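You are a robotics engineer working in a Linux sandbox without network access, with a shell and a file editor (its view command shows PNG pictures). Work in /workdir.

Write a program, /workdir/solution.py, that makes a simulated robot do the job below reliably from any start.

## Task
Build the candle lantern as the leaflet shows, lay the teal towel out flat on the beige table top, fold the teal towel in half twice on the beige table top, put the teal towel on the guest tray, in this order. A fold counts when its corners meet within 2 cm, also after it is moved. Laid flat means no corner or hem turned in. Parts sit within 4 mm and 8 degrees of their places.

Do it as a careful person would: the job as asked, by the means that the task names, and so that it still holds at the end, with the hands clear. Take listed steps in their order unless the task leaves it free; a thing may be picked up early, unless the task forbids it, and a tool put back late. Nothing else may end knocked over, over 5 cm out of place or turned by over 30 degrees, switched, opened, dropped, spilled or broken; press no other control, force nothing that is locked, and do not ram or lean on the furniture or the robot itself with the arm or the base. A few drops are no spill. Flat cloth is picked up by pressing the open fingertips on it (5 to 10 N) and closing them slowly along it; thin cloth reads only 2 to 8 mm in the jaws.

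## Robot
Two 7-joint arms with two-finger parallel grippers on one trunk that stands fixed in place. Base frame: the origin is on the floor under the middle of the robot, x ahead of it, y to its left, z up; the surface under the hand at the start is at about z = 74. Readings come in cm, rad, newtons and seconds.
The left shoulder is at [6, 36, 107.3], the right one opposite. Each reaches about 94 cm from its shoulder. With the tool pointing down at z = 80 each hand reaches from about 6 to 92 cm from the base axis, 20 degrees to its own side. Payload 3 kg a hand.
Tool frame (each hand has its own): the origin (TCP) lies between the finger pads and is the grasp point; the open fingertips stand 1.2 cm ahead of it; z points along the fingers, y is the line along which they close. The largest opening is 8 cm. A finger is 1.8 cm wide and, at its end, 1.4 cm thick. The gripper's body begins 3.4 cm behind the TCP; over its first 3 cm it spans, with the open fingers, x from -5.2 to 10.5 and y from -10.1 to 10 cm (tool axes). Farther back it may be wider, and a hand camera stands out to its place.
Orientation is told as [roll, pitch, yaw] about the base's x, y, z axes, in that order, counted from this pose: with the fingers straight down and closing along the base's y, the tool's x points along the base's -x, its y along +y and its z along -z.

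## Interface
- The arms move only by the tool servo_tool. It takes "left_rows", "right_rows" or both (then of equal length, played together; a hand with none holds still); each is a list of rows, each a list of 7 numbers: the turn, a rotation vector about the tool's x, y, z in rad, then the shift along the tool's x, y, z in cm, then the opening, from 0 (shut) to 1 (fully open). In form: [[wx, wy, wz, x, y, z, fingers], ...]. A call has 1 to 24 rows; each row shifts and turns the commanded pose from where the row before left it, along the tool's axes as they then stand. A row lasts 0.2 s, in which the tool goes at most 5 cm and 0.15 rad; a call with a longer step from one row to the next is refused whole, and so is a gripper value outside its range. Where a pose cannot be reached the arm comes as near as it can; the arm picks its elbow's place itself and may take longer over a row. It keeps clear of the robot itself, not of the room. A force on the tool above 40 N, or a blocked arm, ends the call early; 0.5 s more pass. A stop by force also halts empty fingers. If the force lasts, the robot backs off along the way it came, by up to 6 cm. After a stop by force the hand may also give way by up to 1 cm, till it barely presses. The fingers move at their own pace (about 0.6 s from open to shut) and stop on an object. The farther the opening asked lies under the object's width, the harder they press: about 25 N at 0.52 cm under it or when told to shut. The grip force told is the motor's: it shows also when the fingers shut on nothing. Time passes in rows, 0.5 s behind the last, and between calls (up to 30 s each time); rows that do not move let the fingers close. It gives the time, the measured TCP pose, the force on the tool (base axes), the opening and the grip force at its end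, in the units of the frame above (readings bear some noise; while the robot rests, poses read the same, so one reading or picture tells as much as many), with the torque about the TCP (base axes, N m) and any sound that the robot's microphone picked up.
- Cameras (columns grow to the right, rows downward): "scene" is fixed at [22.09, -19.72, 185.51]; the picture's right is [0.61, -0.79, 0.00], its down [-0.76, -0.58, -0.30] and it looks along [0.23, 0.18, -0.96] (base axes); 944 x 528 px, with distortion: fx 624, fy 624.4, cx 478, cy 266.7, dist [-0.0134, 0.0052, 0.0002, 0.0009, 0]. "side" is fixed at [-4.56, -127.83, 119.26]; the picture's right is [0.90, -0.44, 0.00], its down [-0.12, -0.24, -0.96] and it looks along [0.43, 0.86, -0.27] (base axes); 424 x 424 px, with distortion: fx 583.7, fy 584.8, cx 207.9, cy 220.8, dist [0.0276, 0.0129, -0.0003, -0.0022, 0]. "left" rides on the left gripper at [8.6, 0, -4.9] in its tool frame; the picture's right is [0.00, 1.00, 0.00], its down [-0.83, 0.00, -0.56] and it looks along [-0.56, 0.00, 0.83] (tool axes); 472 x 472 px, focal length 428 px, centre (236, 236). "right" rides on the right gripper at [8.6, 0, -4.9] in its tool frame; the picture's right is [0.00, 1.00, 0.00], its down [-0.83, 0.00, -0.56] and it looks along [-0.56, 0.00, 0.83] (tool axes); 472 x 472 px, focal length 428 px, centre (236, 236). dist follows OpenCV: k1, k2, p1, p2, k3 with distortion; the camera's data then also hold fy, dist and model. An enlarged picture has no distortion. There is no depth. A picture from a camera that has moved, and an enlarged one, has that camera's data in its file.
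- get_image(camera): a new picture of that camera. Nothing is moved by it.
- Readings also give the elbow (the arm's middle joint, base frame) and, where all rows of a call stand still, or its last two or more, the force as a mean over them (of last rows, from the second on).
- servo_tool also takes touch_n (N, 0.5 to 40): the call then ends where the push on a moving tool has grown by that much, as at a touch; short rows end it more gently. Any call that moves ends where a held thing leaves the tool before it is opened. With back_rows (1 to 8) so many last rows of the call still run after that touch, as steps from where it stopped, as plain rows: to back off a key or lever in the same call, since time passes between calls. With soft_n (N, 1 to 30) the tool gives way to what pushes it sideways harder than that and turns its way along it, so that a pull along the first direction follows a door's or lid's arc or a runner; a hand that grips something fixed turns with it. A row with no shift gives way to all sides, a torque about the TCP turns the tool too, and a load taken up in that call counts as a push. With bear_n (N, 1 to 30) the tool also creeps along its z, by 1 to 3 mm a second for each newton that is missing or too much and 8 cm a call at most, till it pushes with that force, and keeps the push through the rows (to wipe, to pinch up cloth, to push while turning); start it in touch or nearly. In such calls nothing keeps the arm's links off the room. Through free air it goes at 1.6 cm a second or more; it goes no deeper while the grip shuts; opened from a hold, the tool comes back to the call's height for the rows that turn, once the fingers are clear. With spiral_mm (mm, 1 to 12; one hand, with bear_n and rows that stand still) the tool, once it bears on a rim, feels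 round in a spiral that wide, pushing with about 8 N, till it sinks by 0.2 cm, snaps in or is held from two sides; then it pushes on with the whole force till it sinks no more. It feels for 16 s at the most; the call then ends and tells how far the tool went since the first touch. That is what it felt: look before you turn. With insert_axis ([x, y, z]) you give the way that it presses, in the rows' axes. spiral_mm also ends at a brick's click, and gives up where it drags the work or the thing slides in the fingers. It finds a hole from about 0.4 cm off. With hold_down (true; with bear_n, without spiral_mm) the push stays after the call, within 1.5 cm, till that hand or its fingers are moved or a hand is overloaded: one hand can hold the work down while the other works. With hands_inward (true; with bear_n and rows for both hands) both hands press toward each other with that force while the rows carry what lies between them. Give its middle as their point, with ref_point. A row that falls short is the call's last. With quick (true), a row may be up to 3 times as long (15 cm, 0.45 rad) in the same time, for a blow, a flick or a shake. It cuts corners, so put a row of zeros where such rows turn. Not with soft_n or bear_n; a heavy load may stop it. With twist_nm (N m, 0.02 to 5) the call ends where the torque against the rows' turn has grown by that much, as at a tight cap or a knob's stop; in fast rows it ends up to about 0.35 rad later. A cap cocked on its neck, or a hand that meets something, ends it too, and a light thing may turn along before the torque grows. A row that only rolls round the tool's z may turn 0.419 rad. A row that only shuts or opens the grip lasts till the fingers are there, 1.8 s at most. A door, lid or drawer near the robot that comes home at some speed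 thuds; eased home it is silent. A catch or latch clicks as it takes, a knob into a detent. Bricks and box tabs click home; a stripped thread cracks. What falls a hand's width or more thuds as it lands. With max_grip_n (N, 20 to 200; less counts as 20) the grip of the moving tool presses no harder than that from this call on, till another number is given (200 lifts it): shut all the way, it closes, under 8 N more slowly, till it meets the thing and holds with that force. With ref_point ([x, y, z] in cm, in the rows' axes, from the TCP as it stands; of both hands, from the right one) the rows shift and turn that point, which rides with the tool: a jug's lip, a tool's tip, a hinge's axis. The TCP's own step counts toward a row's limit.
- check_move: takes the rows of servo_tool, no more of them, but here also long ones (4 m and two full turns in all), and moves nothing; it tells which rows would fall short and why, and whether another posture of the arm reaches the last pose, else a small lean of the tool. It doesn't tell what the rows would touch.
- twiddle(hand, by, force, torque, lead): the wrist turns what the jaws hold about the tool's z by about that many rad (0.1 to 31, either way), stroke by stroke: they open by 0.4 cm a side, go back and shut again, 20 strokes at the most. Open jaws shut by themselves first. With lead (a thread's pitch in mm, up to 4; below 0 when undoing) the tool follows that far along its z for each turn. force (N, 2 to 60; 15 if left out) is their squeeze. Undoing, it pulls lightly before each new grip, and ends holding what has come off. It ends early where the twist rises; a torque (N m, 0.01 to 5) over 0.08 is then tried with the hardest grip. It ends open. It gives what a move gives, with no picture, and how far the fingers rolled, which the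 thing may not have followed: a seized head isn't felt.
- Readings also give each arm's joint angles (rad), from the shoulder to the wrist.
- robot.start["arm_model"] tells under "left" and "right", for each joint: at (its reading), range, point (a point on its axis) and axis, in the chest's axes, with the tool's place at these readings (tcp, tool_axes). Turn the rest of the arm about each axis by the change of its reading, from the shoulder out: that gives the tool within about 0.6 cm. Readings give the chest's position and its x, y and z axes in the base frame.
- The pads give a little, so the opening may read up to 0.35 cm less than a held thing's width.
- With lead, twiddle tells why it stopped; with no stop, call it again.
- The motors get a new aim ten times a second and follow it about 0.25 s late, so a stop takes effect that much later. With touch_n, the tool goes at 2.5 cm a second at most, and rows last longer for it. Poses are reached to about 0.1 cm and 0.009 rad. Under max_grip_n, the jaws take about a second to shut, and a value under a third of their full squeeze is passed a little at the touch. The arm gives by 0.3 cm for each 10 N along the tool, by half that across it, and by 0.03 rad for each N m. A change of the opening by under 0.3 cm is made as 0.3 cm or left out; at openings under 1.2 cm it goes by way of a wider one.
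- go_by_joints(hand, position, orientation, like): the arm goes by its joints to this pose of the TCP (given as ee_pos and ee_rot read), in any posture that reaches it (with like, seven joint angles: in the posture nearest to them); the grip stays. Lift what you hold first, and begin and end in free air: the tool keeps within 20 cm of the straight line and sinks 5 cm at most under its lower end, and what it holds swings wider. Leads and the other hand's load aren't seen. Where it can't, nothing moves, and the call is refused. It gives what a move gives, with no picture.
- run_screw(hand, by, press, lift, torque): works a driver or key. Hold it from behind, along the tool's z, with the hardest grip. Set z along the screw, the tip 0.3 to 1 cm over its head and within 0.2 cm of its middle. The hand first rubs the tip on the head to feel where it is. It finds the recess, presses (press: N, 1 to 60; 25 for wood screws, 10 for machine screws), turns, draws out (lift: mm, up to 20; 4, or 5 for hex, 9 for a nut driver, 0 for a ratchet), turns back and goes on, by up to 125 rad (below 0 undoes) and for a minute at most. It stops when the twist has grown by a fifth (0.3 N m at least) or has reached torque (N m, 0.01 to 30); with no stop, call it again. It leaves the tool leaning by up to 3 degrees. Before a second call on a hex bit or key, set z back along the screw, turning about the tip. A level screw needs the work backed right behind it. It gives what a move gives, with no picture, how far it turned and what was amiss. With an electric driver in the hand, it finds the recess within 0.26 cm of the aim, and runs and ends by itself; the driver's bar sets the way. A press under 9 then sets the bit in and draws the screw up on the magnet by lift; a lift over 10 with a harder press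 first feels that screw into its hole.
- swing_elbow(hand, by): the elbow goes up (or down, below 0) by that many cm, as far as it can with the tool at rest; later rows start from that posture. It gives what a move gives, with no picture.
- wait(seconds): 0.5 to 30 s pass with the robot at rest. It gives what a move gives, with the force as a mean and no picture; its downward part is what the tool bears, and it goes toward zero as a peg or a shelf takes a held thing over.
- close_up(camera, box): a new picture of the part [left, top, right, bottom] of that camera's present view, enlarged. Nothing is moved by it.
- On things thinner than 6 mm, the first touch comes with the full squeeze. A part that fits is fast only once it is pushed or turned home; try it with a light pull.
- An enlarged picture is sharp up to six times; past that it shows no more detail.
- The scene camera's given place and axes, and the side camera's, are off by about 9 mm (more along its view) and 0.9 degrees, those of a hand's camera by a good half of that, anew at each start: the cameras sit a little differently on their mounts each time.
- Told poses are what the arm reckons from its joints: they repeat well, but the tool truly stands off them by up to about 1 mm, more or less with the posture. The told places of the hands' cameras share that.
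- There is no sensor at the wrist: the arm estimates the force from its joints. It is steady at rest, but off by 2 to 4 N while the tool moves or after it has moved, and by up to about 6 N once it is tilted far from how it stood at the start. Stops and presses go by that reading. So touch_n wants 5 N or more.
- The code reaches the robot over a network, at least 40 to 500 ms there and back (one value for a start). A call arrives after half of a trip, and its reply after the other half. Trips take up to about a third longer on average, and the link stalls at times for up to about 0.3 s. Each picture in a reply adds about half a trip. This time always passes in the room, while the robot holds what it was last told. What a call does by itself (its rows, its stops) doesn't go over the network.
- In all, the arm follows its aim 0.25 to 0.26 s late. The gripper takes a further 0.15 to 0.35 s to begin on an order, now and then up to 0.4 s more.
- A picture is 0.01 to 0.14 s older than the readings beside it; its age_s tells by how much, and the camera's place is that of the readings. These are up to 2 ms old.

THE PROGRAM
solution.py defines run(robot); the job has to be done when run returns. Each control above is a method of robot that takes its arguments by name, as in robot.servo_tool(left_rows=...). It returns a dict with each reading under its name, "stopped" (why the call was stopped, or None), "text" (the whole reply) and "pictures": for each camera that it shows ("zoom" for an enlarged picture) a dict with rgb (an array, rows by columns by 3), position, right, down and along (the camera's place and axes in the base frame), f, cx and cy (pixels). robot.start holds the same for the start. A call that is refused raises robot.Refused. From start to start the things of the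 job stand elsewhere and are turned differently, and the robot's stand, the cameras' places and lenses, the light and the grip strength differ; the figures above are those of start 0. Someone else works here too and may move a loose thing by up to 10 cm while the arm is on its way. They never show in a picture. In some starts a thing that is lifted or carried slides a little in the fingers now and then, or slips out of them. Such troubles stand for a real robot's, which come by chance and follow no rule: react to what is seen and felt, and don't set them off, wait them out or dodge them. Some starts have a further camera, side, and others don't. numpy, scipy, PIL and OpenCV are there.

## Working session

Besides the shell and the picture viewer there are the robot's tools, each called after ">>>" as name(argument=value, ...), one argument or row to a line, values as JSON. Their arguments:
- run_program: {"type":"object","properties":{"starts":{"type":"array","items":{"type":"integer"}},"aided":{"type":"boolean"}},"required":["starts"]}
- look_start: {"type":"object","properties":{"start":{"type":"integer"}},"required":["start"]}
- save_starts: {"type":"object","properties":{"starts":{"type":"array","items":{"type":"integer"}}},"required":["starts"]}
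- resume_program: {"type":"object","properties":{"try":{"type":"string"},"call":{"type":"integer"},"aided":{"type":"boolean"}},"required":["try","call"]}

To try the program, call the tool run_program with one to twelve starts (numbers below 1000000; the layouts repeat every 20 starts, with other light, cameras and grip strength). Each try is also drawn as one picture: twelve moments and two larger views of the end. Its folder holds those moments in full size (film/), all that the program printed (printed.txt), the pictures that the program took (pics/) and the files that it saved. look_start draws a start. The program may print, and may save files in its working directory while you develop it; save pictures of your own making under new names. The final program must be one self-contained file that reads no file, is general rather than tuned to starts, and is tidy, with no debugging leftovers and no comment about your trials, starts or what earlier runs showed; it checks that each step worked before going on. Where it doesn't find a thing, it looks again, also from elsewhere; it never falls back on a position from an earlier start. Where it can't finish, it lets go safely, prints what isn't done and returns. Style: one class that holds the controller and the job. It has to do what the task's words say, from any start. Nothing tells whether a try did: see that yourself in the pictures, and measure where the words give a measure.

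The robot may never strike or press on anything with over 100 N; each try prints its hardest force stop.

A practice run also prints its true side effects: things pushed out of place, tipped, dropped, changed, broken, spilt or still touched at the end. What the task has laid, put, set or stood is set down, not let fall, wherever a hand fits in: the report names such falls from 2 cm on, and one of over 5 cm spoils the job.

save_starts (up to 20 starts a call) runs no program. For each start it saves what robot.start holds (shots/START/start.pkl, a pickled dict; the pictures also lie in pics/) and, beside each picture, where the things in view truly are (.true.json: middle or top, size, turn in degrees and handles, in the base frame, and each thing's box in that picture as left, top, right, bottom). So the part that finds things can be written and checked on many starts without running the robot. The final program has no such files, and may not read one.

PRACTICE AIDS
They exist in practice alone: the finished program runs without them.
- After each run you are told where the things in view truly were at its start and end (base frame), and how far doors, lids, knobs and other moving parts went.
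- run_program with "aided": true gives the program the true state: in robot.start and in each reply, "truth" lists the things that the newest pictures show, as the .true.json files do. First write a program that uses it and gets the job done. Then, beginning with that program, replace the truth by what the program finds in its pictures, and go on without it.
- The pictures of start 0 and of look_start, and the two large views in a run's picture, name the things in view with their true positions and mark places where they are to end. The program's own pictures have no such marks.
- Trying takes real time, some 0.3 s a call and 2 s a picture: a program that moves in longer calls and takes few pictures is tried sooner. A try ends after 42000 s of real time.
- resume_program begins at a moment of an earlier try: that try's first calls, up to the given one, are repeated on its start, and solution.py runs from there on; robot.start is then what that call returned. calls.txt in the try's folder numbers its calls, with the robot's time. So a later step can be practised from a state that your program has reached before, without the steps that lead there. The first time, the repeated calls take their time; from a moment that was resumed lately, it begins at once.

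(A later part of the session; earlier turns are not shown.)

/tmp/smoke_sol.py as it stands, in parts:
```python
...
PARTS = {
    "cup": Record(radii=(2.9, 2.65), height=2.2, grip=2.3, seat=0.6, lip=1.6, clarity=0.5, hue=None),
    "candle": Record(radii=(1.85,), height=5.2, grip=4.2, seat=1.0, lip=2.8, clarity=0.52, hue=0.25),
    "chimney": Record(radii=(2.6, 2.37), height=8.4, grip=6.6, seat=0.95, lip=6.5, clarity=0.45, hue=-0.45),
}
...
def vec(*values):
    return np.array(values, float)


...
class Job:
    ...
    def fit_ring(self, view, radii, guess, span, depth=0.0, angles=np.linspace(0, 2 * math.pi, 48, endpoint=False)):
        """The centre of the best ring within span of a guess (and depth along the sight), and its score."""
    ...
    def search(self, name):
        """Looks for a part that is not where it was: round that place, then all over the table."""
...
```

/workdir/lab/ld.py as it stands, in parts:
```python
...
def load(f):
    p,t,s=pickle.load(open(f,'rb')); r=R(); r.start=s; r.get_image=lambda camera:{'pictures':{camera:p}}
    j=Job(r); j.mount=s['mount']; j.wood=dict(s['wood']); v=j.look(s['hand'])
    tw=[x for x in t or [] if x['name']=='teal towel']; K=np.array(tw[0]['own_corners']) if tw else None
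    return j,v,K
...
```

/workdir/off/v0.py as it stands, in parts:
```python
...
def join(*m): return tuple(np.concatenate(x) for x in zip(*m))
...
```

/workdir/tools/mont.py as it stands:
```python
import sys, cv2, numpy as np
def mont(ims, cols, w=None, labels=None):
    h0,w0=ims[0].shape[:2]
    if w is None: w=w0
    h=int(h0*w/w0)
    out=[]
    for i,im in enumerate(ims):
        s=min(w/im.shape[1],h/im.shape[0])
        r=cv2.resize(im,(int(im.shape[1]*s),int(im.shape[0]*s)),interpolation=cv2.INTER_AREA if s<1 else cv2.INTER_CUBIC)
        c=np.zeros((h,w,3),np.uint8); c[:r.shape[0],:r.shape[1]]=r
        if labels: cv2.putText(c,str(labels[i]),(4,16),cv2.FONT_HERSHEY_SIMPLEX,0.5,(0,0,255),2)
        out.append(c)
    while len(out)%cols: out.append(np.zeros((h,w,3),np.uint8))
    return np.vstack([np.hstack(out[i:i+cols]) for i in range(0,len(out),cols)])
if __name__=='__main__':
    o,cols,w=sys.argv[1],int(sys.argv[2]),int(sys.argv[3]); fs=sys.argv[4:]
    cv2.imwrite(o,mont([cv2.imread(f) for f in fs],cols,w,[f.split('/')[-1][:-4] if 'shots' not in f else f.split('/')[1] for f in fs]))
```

```bash
cd /workdir && for s in 126 128 129 131 133 134 135 138; do echo "=== $s"; awk '/survey  ->/{f=1} f' runs/044_start$s/log.txt | grep -E "TOPPL|stand_up|grasp|fit_fallen|fallen_spots|!!|SHORT|find_parts|LANTERN| insert |free_spot" | grep -vE "grasp (left|right) [a-z]* -> None T.*tilt 0" | sed -E 's/\[-?[0-9.]+, -?[0-9.]+, -?[0-9.]+, -?[0-9.]+, -?[0-9.]+, -?[0-9.]+, -?[0-9.]+\]//; s/the force on the tool passed its limit at//; s/\(the readings.*//; s/T\[[0-9., -]*\] tilt 0 yaw -90.0//' | head -22 | cut -c1-200; done
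```

```text
=== 126
77s #44 free_spot  -> [51.20 13.50 74.00] 
TOPPLED candle T[52.2, 12.7, 75.9] tilt 90 yaw 25.0
119s #67  find_parts  -> {cup:[75.20 39.10 74.00]} T[75.4, 38.7, 75.1]
131s #74 free_spot  -> [51.20 13.50 74.00] 
   SHORT left ['set_down'] [51.2 13.5 77.8] [51.5 13.4 79.4] 
   !! #77 stopped in row 3 (left hand):  48 N 
138s #78  free_spot  -> [51.20 13.50 74.00] 
   !! #80 stopped in row 4 (left hand):  64 N 
141s #80  free_spot  -> [51.20 13.50 74.00] 
   !! #82 stopped in row 4 (left hand):  83 N 
144s #82  free_spot  -> [51.20 13.50 74.00] 
   !! #84 stopped in row 4 (left hand):  83 N 
163s #95  find_parts  -> {cup:[50.30 15.40 74.00]} T[50.6, 15.4, 75.1]
197s #113 insert cup -0.1 -> None T[73.9, -38.4, 75.7] tilt 0 yaw -111.0 | L[58.1 42.0 117.7] g8.0 f[0 -0 -0] R[76.7 -38.5 89.8] g8.0 f[-1 -1 -1]
208s #120  find_parts  -> {} T[71.8, 20.2, 75.9]
208s #120  fallen_spots candle -> ([72.20 20.20] [78.00 7.20] [76.20 15.60]) 
213s #122   fit_fallen v41 candle -> (middle=[71.75 20.30 75.85] tops=([0.35 -0.94 -0.00]) score=0.83) T[71.8, 20.2, 75.9] tilt 90 yaw -159.0
219s #125   grasp left candle -> RAISED the fingers met something on the way down to the candle T[71.8, 20.2, 75.9] tilt 90 yaw -159.0[0.007, 0.0, -1.213] | L[72.4 18.9 79.6] g8.0 f[-0 -1 0]
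219s #125  stand_up candle -> RAISED the fingers met something on the way down to the candle T[71.8, 20.2, 75.9] tilt 90 yaw -159.0 | L[72.4 18.9 79.6] g8.0 f[-0 -1 0]
244s #143  find_parts  -> {} T[71.8, 20.2, 75.9]
244s #143  fallen_spots candle -> ([72.00 20.00] [90.00 36.00] [83.40 34.60]) 
248s #145   fit_fallen v49 candle -> (middle=[71.80 20.25 75.85] tops=([0.35 -0.94 -0.00]) score=0.82) T[71.8, 20.2, 75.9] tilt 90 yaw -159.0
=== 128
72s #45 free_spot  -> [30.40 -13.40 74.00] 
TOPPLED candle T[30.9, -12.6, 75.9] tilt 90 yaw -37.0
111s #62 free_spot  -> [30.40 12.60 74.00] 
151s #86 insert cup -0.2 -> None T[58.9, -33.4, 75.7] tilt 0 yaw 110.0 | R[61.4 -33.4 89.9] g7.97 f[2 1 2]
158s #92  find_parts  -> {} T[30.9, -12.6, 75.9]
158s #92  fallen_spots candle -> ([30.60 -12.40] [44.80 -7.60] [34.80 -8.00]) 
160s #94   fit_fallen v31 candle -> (middle=[30.80 -12.55 75.85] tops=([0.61 0.80 0.00]) score=0.85) T[30.9, -12.6, 75.9] tilt 90 yaw -37.0
170s #98   grasp right candle -> None T[30.9, -12.6, 75.9] tilt 90 yaw -37.0[0.002, 0.846, 0.918] | R[31.8 -11.3 76.2] g3.66 f[-2 3 2]
   !! #99 stopped in row 10 (right hand): the held thing left the tool; the commanded pose is now the measured one
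172s #99  stand_up candle -> RAISED stopped in row 10 (right hand): the held thing left the tool T[31.9, -11.4, 75.9] tilt 90 yaw -39.0 | R[31.7 -11.4 85.1] g0.0 f[-2 3 -1]
186s #110  find_parts  -> {} T[31.9, -11.4, 75.9]
186s #110  fallen_spots candle -> ([31.60 -11.20] [36.00 -7.00] [41.80 -39.40]) 
189s #112   fit_fallen v36 candle -> (middle=[31.75 -11.35 75.85] tops=([0.62 0.78 0.00]) score=0.84) T[31.9, -11.4, 75.9] tilt 90 yaw -39.0
198s #116   grasp right candle -> None T[31.8, -11.4, 75.9] tilt 90 yaw -39.0[-0.007, 0.847, 0.895] | R[32.8 -10.1 76.2] g3.69 f[-2 3 2]
201s #117   free_spot  -> [30.40 -13.35 74.00] 
213s #122  stand_up candle -> True T[30.3, -13.2, 76.7] tilt 0 yaw -128.0 | R[30.3 -13.3 90.4] g8.0 f[-0 -0 0]
240s #139 insert candle -0.1 -> None T[59.0, -33.4, 77.7] tilt 0 yaw -128.0 | R[61.4 -33.2 93.2] g7.97 f[0 1 0]
256s #148 free_spot  -> [30.40 12.65 74.00] 
302s #172 insert chimney 0.1 -> None T[58.9, -33.4, 79.2] tilt 0 yaw -45.0 | R[61.4 -33.3 96.4] g8.0 f[0 1 0]
   !! #198 stopped in row 3 (left hand): the arm was blocked (arm near the robot's body); the commanded pose is now the m
=== 129
67s #44 free_spot  -> [58.20 12.31 74.00] 
TOPPLED candle T[57.8, 17.3, 75.9] tilt 90 yaw -45.0
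108s #68  find_parts  -> {cup:[54.00 36.70 74.00]} T[54.2, 36.8, 75.1]
119s #75 free_spot  -> [54.20 14.10 74.00] 
174s #99 insert cup -0.2 -> None T[69.2, -43.6, 75.7] tilt 0 yaw 97.0 | R[71.2 -43.6 89.8] g8.0 f[-0 2 0]
182s #106  find_parts  -> {} T[65.3, 11.3, 75.9]
182s #106  fallen_spots candle -> ([65.20 11.20] [86.40 20.00] [80.40 20.20]) 
186s #108   fit_fallen v37 candle -> (middle=[65.35 11.40 75.85] tops=([-0.67 -0.74 -0.00]) score=0.83) T[65.3, 11.3, 75.9] tilt 90 yaw -42.0
194s #112   grasp left candle -> None T[65.4, 11.3, 75.9] tilt 90 yaw -43.0[0.005, 0.846, -2.304] | L[64.4 10.3 76.2] g3.67 f[-2 0 1]
197s #113   free_spot  -> [60.20 14.10 74.00] 
   SHORT left ['set_down'] [60.2 14.0 90.3] [60.1 13.9 88.5] 
211s #119  stand_up candle -> True T[60.7, 13.5, 76.7] tilt 0 yaw 173.0 | L[60.1 13.9 88.5] g7.98 f[-2 0 0]
   SHORT left [] [58.0 41.2 118.0] [60.1 14.1 88.9] 
245s #139 insert candle -0.2 -> None T[69.3, -43.8, 77.7] tilt 0 yaw 161.0 | R[71.5 -43.8 93.2] g8.0 f[-0 -0 0]
260s #149 free_spot  -> [60.20 14.10 74.00] 
   !! #169 stopped in row 2 (right hand): it sank and bears again, or is held from two sides; the commanded pose is now t
303s #173 insert chimney -0.0 -> None T[69.1, -43.6, 79.2] tilt 0 yaw -159.0 | R[71.6 -43.9 96.4] g8.0 f[0 -0 -0]
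   !! #218 stopped in row 9 (right hand): the held thing left the tool; the commanded pose is now the measured one
=== 131
TOPPLE FAILED the chimney is no longer where it was
85s #53 free_spot  -> [41.20 12.60 74.00] 
124s #77 insert cup -0.2 -> None T[68.9, -33.4, 75.7] tilt 0 yaw 75.0 | R[71.4 -33.4 89.9] g7.96 f[0 -1 -1]
144s #92  find_parts  -> {can:[57.70 26.20 74.00]} T[57.8, 26.4, 76.7]
162s #106  find_parts  -> {can:[58.00 26.20 74.00]} T[57.8, 26.4, 76.7]
180s #120  find_parts  -> {can:[57.70 26.20 74.00]} T[57.8, 26.4, 76.7]
196s #134  find_parts  -> {can:[57.70 26.20 74.00]} T[57.8, 26.4, 76.7]
215s #148  find_parts  -> {can:[57.70 26.20 74.00]} T[57.8, 26.4, 76.7]
234s #162  find_parts  -> {can:[57.70 26.20 74.00]} T[57.8, 26.4, 76.7]
252s #176  find_parts  -> {can:[58.00 26.20 74.00]} T[57.8, 26.4, 76.7]
LANTERN FAILED the candle could not be put in its place
   !! #272 stopped in row 6 (right hand):  42 N 
=== 133
64s #44 free_spot  -> [63.60 14.20 74.00] 
TOPPLED chimney T[63.8, 19.8, 76.6] tilt 90 yaw -124.0
96s #62 free_spot  -> [51.60 12.20 74.00] 
130s #85 insert cup -0.2 -> None T[79.0, -33.6, 75.7] tilt 0 yaw 135.0 | R[81.5 -33.7 89.8] g7.98 f[-1 -1 -2]
144s #93 free_spot  -> [63.60 14.20 74.00] 
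165s #105  grasp right candle -> RAISED the fingers met something on the way down to the candle [0.009, -0.003, 0.002] | R[63.6 14.0 79.2] g7.96 f[-3 -2 3]
180s #114  grasp left candle -> RAISED the fingers met something on the way down to the candle [0.005, 0.0, 0.0] | L[63.5 14.2 79.5] g8.0 f[-3 -1 2]
193s #123  grasp left candle -> RAISED the fingers met something on the way down to the candle [0.003, -0.002, 0.002] | L[63.6 14.2 79.3] g8.0 f[-1 -1 1]
206s #132  grasp left candle -> RAISED the fingers met something on the way down to the candle [-0.004, 0.007, 0.002] | L[63.5 14.3 79.4] g8.0 f[-2 -0 0]
220s #141  grasp left candle -> RAISED the fingers met something on the way down to the candle [0.009, -0.002, 0.0] | L[63.5 14.1 79.1] g8.0 f[-0 -0 1]
240s #152 free_spot  -> [63.60 14.20 74.00] 
277s #175 insert candle -0.2 -> None T[79.1, -33.7, 77.7] tilt 0 yaw -91.0 | R[81.5 -33.8 93.2] g8.0 f[-2 -0 -0]
285s #182  find_parts  -> {} T[67.4, 27.8, 76.6]
285s #182  fallen_spots chimney -> ([67.80 27.80] [62.60 30.80]) 
288s #184   fit_fallen v56 chimney -> (middle=[67.30 27.75 76.60] tops=([-0.85 0.52 0.00] [0.85 -0.52 -0.00]) score=0.76) T[67.4, 27.8, 76.6] tilt 90 yaw 58.0
297s #188   grasp left chimney -> None T[67.4, 27.7, 76.6] tilt 90 yaw 58.0[-0.004, -0.005, -0.553] | L[65.0 29.2 76.7] g5.05 f[-3 -1 1]
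299s #189   free_spot  -> [63.60 14.20 74.00] 
315s #196   fit_fallen v57 chimney -> (middle=[61.35 12.10 76.60] tops=([0.35 0.94 0.00] [-0.35 -0.94 -0.00]) score=0.79) T[61.4, 12.1, 76.6] tilt 90 yaw 159.0
324s #200   grasp left chimney -> None T[61.4, 12.1, 76.6] tilt 90 yaw 159.0[0.007, 0.848, 1.218] | L[62.3 14.6 76.8] g5.08 f[0 -2 0]
327s #201   free_spot  -> [61.60 12.20 74.00] 
336s #206  stand_up chimney -> True T[61.5, 11.8, 78.2] tilt 180 yaw -126.0 | L[61.6 12.2 93.2] g8.0 f[-2 -0 0]
352s #214  grasp right chimney -> None T[61.5, 11.6, 78.3] tilt 180 yaw -127.0[0.002, -0.002, 0.002] | R[61.5 11.5 80.6] g5.16 f[-2 -1 0]
=== 134
68s #46 free_spot  -> [60.60 13.70 74.00] 
TOPPLED candle T[60.3, 13.3, 75.9] tilt 90 yaw 133.0
105s #65 free_spot  -> [54.60 13.70 74.00] 
142s #88 insert cup -0.2 -> None T[78.9, -48.3, 75.7] tilt 0 yaw -81.0 | R[81.5 -48.4 89.8] g7.98 f[-0 1 1]
150s #95  find_parts  -> {} T[61.2, 12.4, 75.9]
150s #95  fallen_spots candle -> ([61.00 12.00] [43.80 40.00] [54.80 5.40]) 
153s #97   fit_fallen v33 candle -> (middle=[61.20 12.35 75.85] tops=([-0.74 -0.67 -0.00]) score=0.77) T[61.2, 12.4, 75.9] tilt 90 yaw -47.0
161s #101   grasp left candle -> None T[61.3, 12.4, 75.8] tilt 90 yaw -49.0[0.002, -0.003, 0.74] | L[60.1 11.3 76.2] g3.61 f[1 1 2]
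164s #102   free_spot  -> [60.60 11.70 74.00] 
177s #109   fit_fallen v34 candle -> (middle=[61.20 13.20 75.85] tops=([-0.43 -0.90 -0.00]) score=0.75) T[61.2, 13.2, 75.9] tilt 90 yaw -25.0
187s #113   grasp left candle -> None T[61.2, 13.2, 75.8] tilt 90 yaw -25.0[0.005, 0.854, -2.009] | L[60.6 11.8 76.2] g3.66 f[3 0 0]
190s #114   free_spot  -> [60.60 11.70 74.00] 
203s #119  stand_up candle -> True T[61.2, 11.4, 76.7] tilt 0 yaw -134.0 | L[60.5 11.7 90.3] g8.0 f[1 2 1]
   SHORT left [] [58.0 35.8 118.0] [60.6 11.8 91.5] 
238s #139 insert candle -0.2 -> None T[78.9, -48.2, 77.7] tilt 0 yaw -146.0 | R[81.4 -48.2 93.2] g8.0 f[0 0 0]
252s #147 free_spot  -> [66.60 13.70 74.00] 
291s #170 insert chimney -0.0 -> None T[79.0, -48.2, 79.2] tilt 0 yaw -22.0 | R[81.6 -48.1 96.5] g8.0 f[0 -1 0]
   SHORT right ['trail'] [59.6 16.0 130.0] [60.2 13.9 127.7] 
   SHORT left ['trail'] [59.6 -16.0 130.0] [59.8 -14.8 129.5] 
   SHORT right ['trail'] [59.6 16.0 130.0] [60.1 13.4 129.1] 
   SHORT left ['trail'] [59.6 -16.0 130.0] [59.2 -14.9 128.2] 
   SHORT left ['trail'] [59.6 -16.0 130.0] [59.5 -14.6 128.9] 
=== 135
82s #47 free_spot  -> [47.20 12.50 74.00] 
TOPPLED candle T[46.3, 12.1, 75.9] tilt 90 yaw -49.0
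123s #65 free_spot  -> [47.20 12.50 74.00] 
   !! #67 stopped in row 4 (left hand):  71 N 
128s #68  free_spot  -> [47.20 12.50 74.00] 
   !! #70 stopped in row 4 (left hand):  40 N 
131s #70  free_spot  -> [47.20 12.50 74.00] 
   !! #72 stopped in row 4 (left hand):  104 N 
134s #72  free_spot  -> [47.20 12.50 74.00] 
   !! #74 stopped in row 4 (left hand):  85 N 
152s #84  find_parts  -> {cup:[48.80 16.30 74.00]} T[49.2, 16.9, 75.1]
186s #102 insert cup -0.2 -> None T[73.9, -33.3, 75.7] tilt 0 yaw 43.0 | L[58.1 41.9 118.0] g8.02 f[0 -2 -2] R[76.2 -33.4 89.8] g7.98 f[-1 -1 -1]
196s #109  find_parts  -> {can:[48.20 2.50 74.00]} T[47.8, 2.0, 75.9]
222s #125  find_parts  -> {can:[48.20 2.20 74.00]} T[47.8, 2.0, 75.9]
242s #139  find_parts  -> {can:[48.20 2.20 74.00]} T[47.8, 2.0, 75.9]
262s #152  find_parts  -> {can:[48.20 2.20 74.00]} T[47.8, 2.0, 75.9]
282s #165  find_parts  -> {can:[48.20 2.20 74.00]} T[47.8, 2.0, 75.9]
301s #178  find_parts  -> {can:[48.20 2.20 74.00]} T[47.8, 2.0, 75.9]
319s #191  find_parts  -> {can:[48.20 2.20 74.00]} T[47.8, 2.0, 75.9]
339s #205  find_parts  -> {can:[48.20 2.20 74.00]} T[47.8, 2.0, 75.9]
LANTERN FAILED the candle could not be put in its place
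   !! #293 stopped in row 6 (right hand):  46 N 
=== 138
TOPPLE FAILED the chimney is no longer where it was
90s #63 insert cup -0.2 -> None T[73.9, -48.4, 75.7] tilt 0 yaw 26.0 | R[76.3 -48.7 89.8] g7.99 f[0 2 0]
105s #73 free_spot  -> [65.20 13.20 74.00] 
143s #96 insert candle -0.3 -> None T[74.1, -48.4, 77.7] tilt 0 yaw 110.0 | R[76.3 -48.5 93.2] g7.99 f[-0 1 -2]
150s #103  find_parts  -> {chi:[59.30 26.80 74.00]} T[59.7, 26.9, 78.2]
161s #110 free_spot  -> [59.20 13.20 74.00] 
200s #133 insert chimney 0.0 -> None T[74.0, -48.5, 79.2] tilt 0 yaw -28.0 | R[76.4 -48.6 96.4] g7.99 f[-0 0 -1]
   SHORT right ['trail'] [56.2 16.0 130.0] [56.6 13.8 128.1] 
```

```bash
cd /workdir && sed -n 1,62p runs/044_start131/log.txt | cut -c1-230; ls runs/044_start131 | head -50 | tr '\n' ' '; cat lab/ld.py; cat tools/pk.py
```

```text
4s #3  find_tray  -> v1 (middle=[54.90 -33.30] length=34.40 width=22.00 axis=[1.00 -0.00])T[55.4, -33.5, 75.1] tilt 0 yaw -90.0
4s #4  find_edges  -> None near 34.2 wall 59.2 T[68.4, 1.0, 74.0]
13s #12  part_views  -> (v3 v4 v5 v6) 
13s #12  find_edges  -> None near 34.2 wall 65.6 T[68.4, 1.0, 74.0]
17s #14  find_leaflet 0.6 -> None (foot=[78.80 4.40] back=[1.00 0.05])
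17s #14  find_parts  -> {cup:[46.00 34.00 74.00] can:[58.30 25.90 74.00] chi:[75.10 35.20 74.00]} T[45.2, 34.3, 75.1] T[57.8, 26.4, 76.7] T[74.9, 35.7, 78.2]
33s #24  calibrate right -> True [-0.239 0.533 -0.011 -0.004 -0.002 0.004]
39s #26  find_tray  -> v13 (middle=[55.10 -33.40] length=34.40 width=21.80 axis=[1.00 -0.00])T[55.4, -33.5, 75.1] tilt 0 yaw -90.0
50s #34  calibrate left -> True [0.067 -0.285 0.388 -0.001 -0.000 -0.000]
50s #34 survey  -> None 
57s #37 look_at_towel  -> towel(area 361 23.9x23.3 at [54.0 0.5] ax [-0.32 0.95] tips [67 -4]97 [62 -9]106 [44 1]113 [62 14]118 [54 13]128 [43 -4]130 [59 14]134) v17 T [48.8 5.8 0.3] [58.1 14.7 0.6] [61.9 -9.7 0.3] [43.1 1.2 0.8] 
63s #40  sight_ring left -> ([75.30 35.68 82.40] v18) 
65s #42 pick left chimney -> RAISED the chimney is no longer where it was T[74.9, 35.7, 78.2] tilt 0 yaw -176.0 | L[75.3 35.7 85.5] g7.99 f[0 1 0]
TOPPLE FAILED the chimney is no longer where it was
68s #43 let_go  -> None 
71s #45 look_at_towel  -> towel(area 361 23.9x23.3 at [54.0 0.5] ax [-0.31 0.95] tips [67 -4]100 [62 -9]104 [44 1]114 [62 14]115 [46 4]126 [54 13]130 [43 -4]131) v20 T [48.8 5.8 0.3] [58.1 14.7 0.6] [61.9 -9.7 0.3] [43.1 1.2 0.8] 
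77s #48  sight_ring left -> ([45.31 34.33 76.20] v21) 
82s #52  grasp left cup -> None T[45.2, 34.4, 75.1] tilt 0 yaw 75.0[0.002, 0.003, -0.002][0.061, 0.339, -0.014, 2.697, 0.024, 0.112, 0.023] | L[45.3 34.4 76.3] g5.58 f[0 2 -1]
85s #53 pick left cup -> 0 T[45.3, 34.3, 83.1] tilt 0 yaw 75.0 | L[45.4 34.4 84.3] g5.58 f[-1 -0 -1]
85s #53 free_spot  -> [41.20 12.60 74.00] 
94s #58 set_down left -> None  | L[41.1 12.7 88.4] g7.96 f[-0 1 -0]
102s #62  sight_ring right -> ([41.14 12.78 76.20] v23) 
108s #66  grasp right cup -> None T[41.1, 12.9, 75.1] tilt 0 yaw 75.0[0.0, 0.002, -0.003][0.644, 0.698, 0.288, 1.972, -0.374, 0.524, 1.199] | R[41.2 12.8 76.3] g5.58 f[-1 -0 1]
108s #67  foot_offset v25 cup -> -0.19 
111s #68 pick right cup -> -0.20 T[41.1, 12.9, 83.1] tilt 0 yaw 75.0 | R[41.2 12.8 84.3] g5.58 f[-1 0 -1]
115s #71  sight_ring right -> ([68.97 -33.39 75.55] v26) 
115s #71  foot_offset v26 cup -> -0.20 
124s #77   sight_ring right -> ([68.97 -33.29 76.80] v27) 
124s #77  seated cup -> True 
124s #77 insert cup -0.2 -> None T[68.9, -33.4, 75.7] tilt 0 yaw 75.0T[55.4, -33.5, 75.1] tilt 0 yaw -90.0 | R[71.4 -33.4 89.9] g7.96 f[0 -1 -1]
128s #80  sight_ring left -> ([58.07 26.41 79.20] v28) 
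130s #82 pick left candle -> RAISED the candle is no longer where it was T[57.8, 26.4, 76.7] tilt 0 yaw -149.0 | L[58.2 26.4 82.2] g7.96 f[-0 0 -1]
Setback: the candle is no longer where it was
133s #83 let_go  -> None 
135s #85 find_tray  -> v30 (middle=[55.10 -33.40] length=34.40 width=21.80 axis=[1.00 -0.00])T[55.4, -33.5, 75.1] tilt 0 yaw -90.0
144s #92  find_parts  -> {can:[57.70 26.20 74.00]} T[57.8, 26.4, 76.7]
144s #92 search candle -> None 
146s #94  sight_ring left -> ([58.06 26.39 79.20] v34) 
148s #96 pick left candle -> RAISED the candle is no longer where it was T[57.8, 26.4, 76.7] tilt 0 yaw -149.0 | L[58.1 26.4 82.1] g7.96 f[-0 -0 0]
Setback: the candle is no longer where it was
152s #97 let_go  -> None 
154s #99 find_tray  -> v36 (middle=[55.10 -33.40] length=34.40 width=21.80 axis=[1.00 -0.00])T[55.4, -33.5, 75.1] tilt 0 yaw -90.0
162s #106  find_parts  -> {can:[58.00 26.20 74.00]} T[57.8, 26.4, 76.7]
162s #106 search candle -> None 
164s #108  sight_ring left -> ([58.08 26.41 79.20] v40) 
166s #110 pick left candle -> RAISED the candle is no longer where it was T[57.8, 26.4, 76.7] tilt 0 yaw -149.0 | L[58.0 26.5 82.3] g7.96 f[0 1 -1]
Setback: the candle is no longer where it was
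170s #111 let_go  -> None 
172s #113 find_tray  -> v42 (middle=[55.10 -33.40] length=34.40 width=21.80 axis=[1.00 0.00])T[55.4, -33.5, 75.1] tilt 0 yaw -90.0
180s #120  find_parts  -> {can:[57.70 26.20 74.00]} T[57.8, 26.4, 76.7]
180s #120 search candle -> None 
182s #122  sight_ring left -> ([58.08 26.41 79.20] v46) 
184s #124 pick left candle -> RAISED the candle is no longer where it was T[57.8, 26.4, 76.7] tilt 0 yaw -149.0 | L[58.1 26.4 82.1] g7.96 f[-0 0 -0]
Setback: the candle is no longer where it was
187s #125 let_go  -> None 
189s #127 find_tray  -> v48 (middle=[55.10 -33.40] length=34.40 width=21.80 axis=[1.00 -0.00])T[55.4, -33.5, 75.1] tilt 0 yaw -90.0
196s #134  find_parts  -> {can:[57.70 26.20 74.00]} T[57.8, 26.4, 76.7]
196s #134 search candle -> None 
199s #136  sight_ring left -> ([58.07 26.40 79.20] v52) 
200s #138 pick left candle -> RAISED the candle is no longer where it was T[57.8, 26.4, 76.7] tilt 0 yaw -149.0 | L[58.1 26.4 82.2] g7.96 f[1 1 1]
Setback: the candle is no longer where it was
203s #139 let_go  -> None 
arm.txt calls.txt film film.png log.txt p001_find_tray_r.pkl p002_survey_l.pkl p003_part_views_l.pkl p004_part_views_l.pkl p005_part_views_l.pkl p006_part_views_l.pkl p007_survey_r.pkl p008_survey_r.pkl p009_survey_r.pkl p010_survey_r.pkl p011_survey_r.pkl p012_survey_r.pkl p013_find_tray_r.pkl p014_survey_l.pkl p015_survey_l.pkl p016_survey_l.pkl p017_look_at_towel_r.pkl p018_sight_ring_l.pkl p019_pick_l.pkl p020_look_at_towel_r.pkl p021_sight_ring_l.pkl p022_pick_l.pkl p023_sight_ring_r.pkl p024_pick_r.pkl p025_pick_r.pkl p026_sight_ring_r.pkl p027_sight_ring_r.pkl p028_sight_ring_l.pkl p029_pick_l.pkl p030_find_tray_r.pkl p031_search_l.pkl p032_search_l.pkl p033_search_l.pkl p034_sight_ring_l.pkl p035_pick_l.pkl p036_find_tray_r.pkl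 p037_search_l.pkl p038_search_l.pkl p039_search_l.pkl p040_sight_ring_l.pkl p041_pick_l.pkl p042_find_tray_r.pkl p043_search_l.pkl p044_search_l.pkl p045_search_l.pkl import sys,pickle,glob,re,numpy as np,cv2
sys.path.insert(0,'/workdir/src'); import importlib, main as M
from main import *
class R: pass
def load(f):
    p,t,s=pickle.load(open(f,'rb')); r=R(); r.start=s; r.get_image=lambda camera:{'pictures':{camera:p}}
    j=Job(r); j.mount=s['mount']; j.wood=dict(s['wood']); v=j.look(s['hand'])
    tw=[x for x in t or [] if x['name']=='teal towel']; K=np.array(tw[0]['own_corners']) if tw else None
    return j,v,K
def looks(run):
    for d in sorted(glob.glob(f'/workdir/runs/{run}_start*')):
        for l in open(d+'/log.txt'):
            if m:=re.search(r' look_at_towel .*area (\d+) .* v(\d+)',l):
                yield d.split('start')[1],int(m[2]),int(m[1]),glob.glob(f'{d}/p{int(m[2]):03d}*.pkl')[0]
def show(ims,cols,W=300,name='a'):
    ims=[cv2.resize(i,(W,W*i.shape[0]//i.shape[1]),interpolation=cv2.INTER_AREA) for i in ims]
    while len(ims)%cols: ims.append(ims[0]*0)
    cv2.imwrite(f'/workdir/v/{name}.png',np.vstack([np.hstack(ims[i:i+cols]) for i in range(0,len(ims),cols)]))
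def img(v):
    im=v.picture['rgb'][:350,:,::-1].astype(np.float32); return np.ascontiguousarray(np.clip(im*170/np.percentile(im,80),0,255).astype(np.uint8))
import sys,pickle,cv2,subprocess,os
os.makedirs('/tmp/pk',exist_ok=True); out=[]
for f in sys.argv[3:]:
    if f.endswith('.pkl'):
        n='/tmp/pk/'+f.split('/')[-2].replace('start','')+'_'+os.path.basename(f)[:-4]+'.png'; cv2.imwrite(n,pickle.load(open(f,'rb'))[0]['rgb'][...,::-1]); out.append(n)
    else: out.append(f)
subprocess.run(['python','/workdir/tools/mont.py','/workdir/v/a.png',sys.argv[1],sys.argv[2]]+out)
```

```bash
cd /workdir && cat > lab/k1.py <<'EOF'
from ld import *
import json
N={'cup':'brass candle cup','candle':'votive candle','chimney':'amber glass chimney'}
# calibrations of the left camera: fitted mount and the error of the sightings against the truth
for d in sorted(glob.glob('/workdir/runs/04[2-4]_start*')):
    L=open(d+'/log.txt').read().split('\n')
    cal=[l.split('-> ')[1] for l in L if 'calibrate left' in l]
    out=[]
    for i,l in enumerate(L):
        m=re.search(r'sight_ring left -> \(\[(\S+) (\S+) (\S+)\] v(\d+)',l)
        if not m: continue
        n=int(m[4]); f=glob.glob(f'{d}/p{n+1:03d}_pick_l.pkl')
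        if not f: continue
        rim=vec(*map(float,m.groups()[:3])); name={76.2:'cup',79.2:'candle',82.4:'chimney'}[round(rim[2],1)]
        p,t,s=pickle.load(open(f[0],'rb')); T=[x for x in t if x['name']==N[name]]
        j,v,_=load(f[0]); c,sc=j.fit_ring(v,PARTS[name].radii,rim,1.0)
        if T and np.linalg.norm(rim[:2]-T[0]['centre'][:2])<1: out.append(f"{name[:3]} far{(rim[:2]-T[0]['centre'][:2]).round(2)} near{(c[:2]-T[0]['centre'][:2]).round(2)} s{sc:.2f}")
    print(d[-12:],cal[-1][:50] if cal else None,' | '.join(out[:2]))
EOF
cd lab && python3 k1.py; cd ..; python3 tools/pk.py 3 330 runs/044_start131/p01[456]*.pkl runs/044_start131/p019*.pkl runs/044_start131/p028*.pkl runs/044_start131/p029*.pkl
```

```text
/042_start80 True [-0.015 0.272 -0.283 0.002 0.000 -0.000] cup far[-0.08  0.09] near[-0.    0.09] s0.82 | chi far[-0.01  0.03] near[0.16 0.06] s0.63
/042_start81 True [-0.383 -0.008 -0.519 0.000 0.003 0.000] cup far[0.09 0.01] near[-0.12  0.08] s0.61 | can far[-0.01  0.  ] near[-0.24 -0.07] s0.62
/042_start83 True [0.271 0.284 0.011 0.002 -0.002 0.000] cup far[-0.13 -0.13] near[-0.02  0.01] s0.73 | can far[-0.11 -0.13] near[-0.03 -0.05] s0.62
/042_start84 True [-0.425 -0.095 -0.797 -0.001 0.003 0.000] cup far[0.01 0.01] near[0.04 0.07] s0.76 | can far[-0.01 -0.02] near[-0.02  0.02] s0.61
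/042_start86 True [0.297 0.108 -0.007 0.001 -0.002 0.000] cup far[-0.03  0.02] near[0.07 0.14] s0.65 | can far[-0.06  0.01] near[0.01 0.12] s0.53
/042_start88 True [0.166 0.016 0.681 0.000 -0.001 0.000] can far[-0.02 -0.17] near[-0.08 -0.16] s0.65 | chi far[ 0.08 -0.07] near[ 0.11 -0.05] s0.60
/042_start89 True [0.040 0.103 -0.208 0.001 -0.000 0.000] cup far[ 0.04 -0.11] near[-0.07  0.21] s0.57 | can far[0.   0.04] near[-0.21  0.05] s0.58
/042_start91 True [0.003 -0.130 0.458 -0.001 -0.000 0.000] cup far[ 0.2  -0.04] near[-0.19  0.12] s0.60 | can far[ 0.1  -0.02] near[-0.23  0.07] s0.44
/042_start92 True [0.270 0.085 0.150 0.001 -0.002 -0.000] cup far[-0.09 -0.01] near[-0.08  0.06] s0.81 | can far[-0.1  -0.06] near[-0.11  0.01] s0.57
/042_start94 True [0.196 -0.167 0.596 -0.001 -0.001 0.000] cup far[-0.23  0.02] near[ 0.   -0.19] s0.62 | can far[-0.02  0.29] near[-0.1   0.02] s0.54
/042_start96 True [-0.343 0.739 -0.042 0.005 0.002 0.000] cup far[0.04 0.  ] near[ 0.12 -0.04] s0.82 | can far[0.08 0.02] near[ 0.02 -0.  ] s0.68
/042_start99 None 
043_start100 True [0.115 -0.115 -0.616 -0.001 -0.001 -0.000] cup far[-0.12  0.08] near[-0.09  0.17] s0.82 | chi far[-0.01 -0.02] near[0.1  0.06] s0.61
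043_start102 True [-0.230 0.205 -0.537 0.001 0.001 0.000] cup far[-0.07  0.08] near[ 0.07 -0.02] s0.75 | can far[-0.02  0.11] near[ 0.02 -0.1 ] s0.51
043_start103 True [-0.280 -0.055 -1.296 -0.000 0.002 -0.000] cup far[-0.02 -0.02] near[-0.1  0. ] s0.70 | can far[-0.03 -0.08] near[-0.2   0.01] s0.61
043_start104 True [-0.309 -0.256 -0.259 -0.001 0.002 -0.000] cup far[-0.04 -0.03] near[0.09 0.  ] s0.68 | can far[ 0.   -0.12] near[ 0.07 -0.02] s0.55
043_start105 True [-0.435 0.573 1.011 0.002 0.002 -0.000] cup far[-0.08 -0.09] near[-0.07 -0.07] s0.71 | cup far[ 0.   -0.12] near[ 0.   -0.13] s0.71
043_start106 True [-0.100 0.614 0.210 0.003 0.000 0.000] cup far[-0.1  -0.01] near[-0.02  0.02] s0.68 | can far[-0.14 -0.01] near[-0.06  0.01] s0.52
043_start107 True [-0.261 -0.021 0.459 -0.000 0.001 -0.000] cup far[0.01 0.13] near[0.01 0.22] s0.83 | can far[0.09 0.03] near[0.16 0.07] s0.58
043_start110 True [-0.150 -0.084 0.470 -0.000 0.001 0.000] cup far[0.07 0.  ] near[ 0.16 -0.07] s0.81 | chi far[ 0.13 -0.06] near[ 0.36 -0.12] s0.59
043_start113 True [0.496 -0.304 -0.975 -0.002 -0.002 0.000] cup far[0.04 0.08] near[-0.06  0.04] s0.82 | can far[-0.01  0.09] near[-0.2   0.02] s0.55
043_start114 True [0.413 -0.056 -0.233 -0.000 -0.002 -0.000] cup far[0.04 0.  ] near[ 0.13 -0.03] s0.83 | can far[-0.08  0.09] near[-0.09  0.01] s0.64
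043_start115 True [-0.036 -0.315 -0.417 -0.001 0.000 -0.000] cup far[-0.06 -0.02] near[0.02 0.05] s0.67 | can far[-0.13 -0.02] near[-0.15 -0.01] s0.56
043_start119 True [0.475 0.390 -0.159 0.002 -0.002 0.000] cup far[-0.03  0.  ] near[-0.05  0.01] s0.79 | can far[-0.03  0.03] near[-0.12  0.12] s0.56
044_start120 True [0.157 0.095 -0.314 0.000 -0.001 -0.000] chi far[ 0.01 -0.02] near[0.27 0.02] s0.51 | cup far[-0.09  0.  ] near[-0.02 -0.03] s0.75
044_start122 True [-0.446 0.106 -0.587 0.001 0.002 0.000] chi far[-0.17 -0.01] near[0.06 0.  ] s0.53 | cup far[-0.17  0.01] near[-0.06 -0.03] s0.77
044_start123 True [0.232 -0.450 0.714 -0.002 -0.001 -0.000] chi far[-0.02 -0.01] near[0.29 0.09] s0.48 | cup far[-0.02  0.08] near[0.11 0.09] s0.65
044_start124 True [0.089 -0.352 0.481 -0.002 -0.000 0.000] chi far[-0.04  0.02] near[0.15 0.06] s0.49 | cup far[ 0.06 -0.04] near[ 0.08 -0.04] s0.70
044_start126 True [0.175 -0.171 0.926 -0.001 -0.001 0.000] can far[-0.13  0.  ] near[ 0.04 -0.06] s0.47 | cup far[-0.12  0.11] near[-0.2   0.02] s0.64
044_start128 True [-0.402 -0.035 0.452 -0.000 0.002 0.000] can far[-0.04 -0.02] near[-0.27 -0.1 ] s0.54 | cup far[0.02 0.17] near[-0.11  0.1 ] s0.70
044_start129 True [-0.195 0.352 -0.097 0.002 0.001 0.000] can far[-0.09  0.02] near[-0.19  0.11] s0.59 | cup far[-0.06  0.1 ] near[-0.1   0.07] s0.79
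044_start131 True [0.067 -0.285 0.388 -0.001 -0.000 -0.000] chi far[ 0.4  -0.02] near[-0.2   0.24] s0.41 | cup far[0.11 0.03] near[-0.25  0.23] s0.51
044_start133 True [0.306 0.374 0.623 0.002 -0.001 0.000] chi far[-0.06  0.  ] near[ 0.08 -0.02] s0.60 | cup far[-0.04 -0.04] near[ 0.   -0.04] s0.81
044_start134 True [0.223 -0.190 -0.210 -0.001 -0.001 -0.000] can far[-0.04  0.16] near[-0.08  0.1 ] s0.61 | cup far[-0.02 -0.04] near[-0.03 -0.1 ] s0.69
044_start135 True [0.135 0.132 -0.246 0.001 -0.001 0.000] can far[0.06 0.01] near[0.   0.09] s0.65 | cup far[0.04 0.12] near[0.11 0.21] s0.83
044_start138 True [0.585 0.038 0.484 -0.000 -0.003 0.000] can far[-0.02  0.02] near[-0.06 -0.04] s0.49 | chi far[-0.02  0.1 ] near[0.45 0.03] s0.48
```

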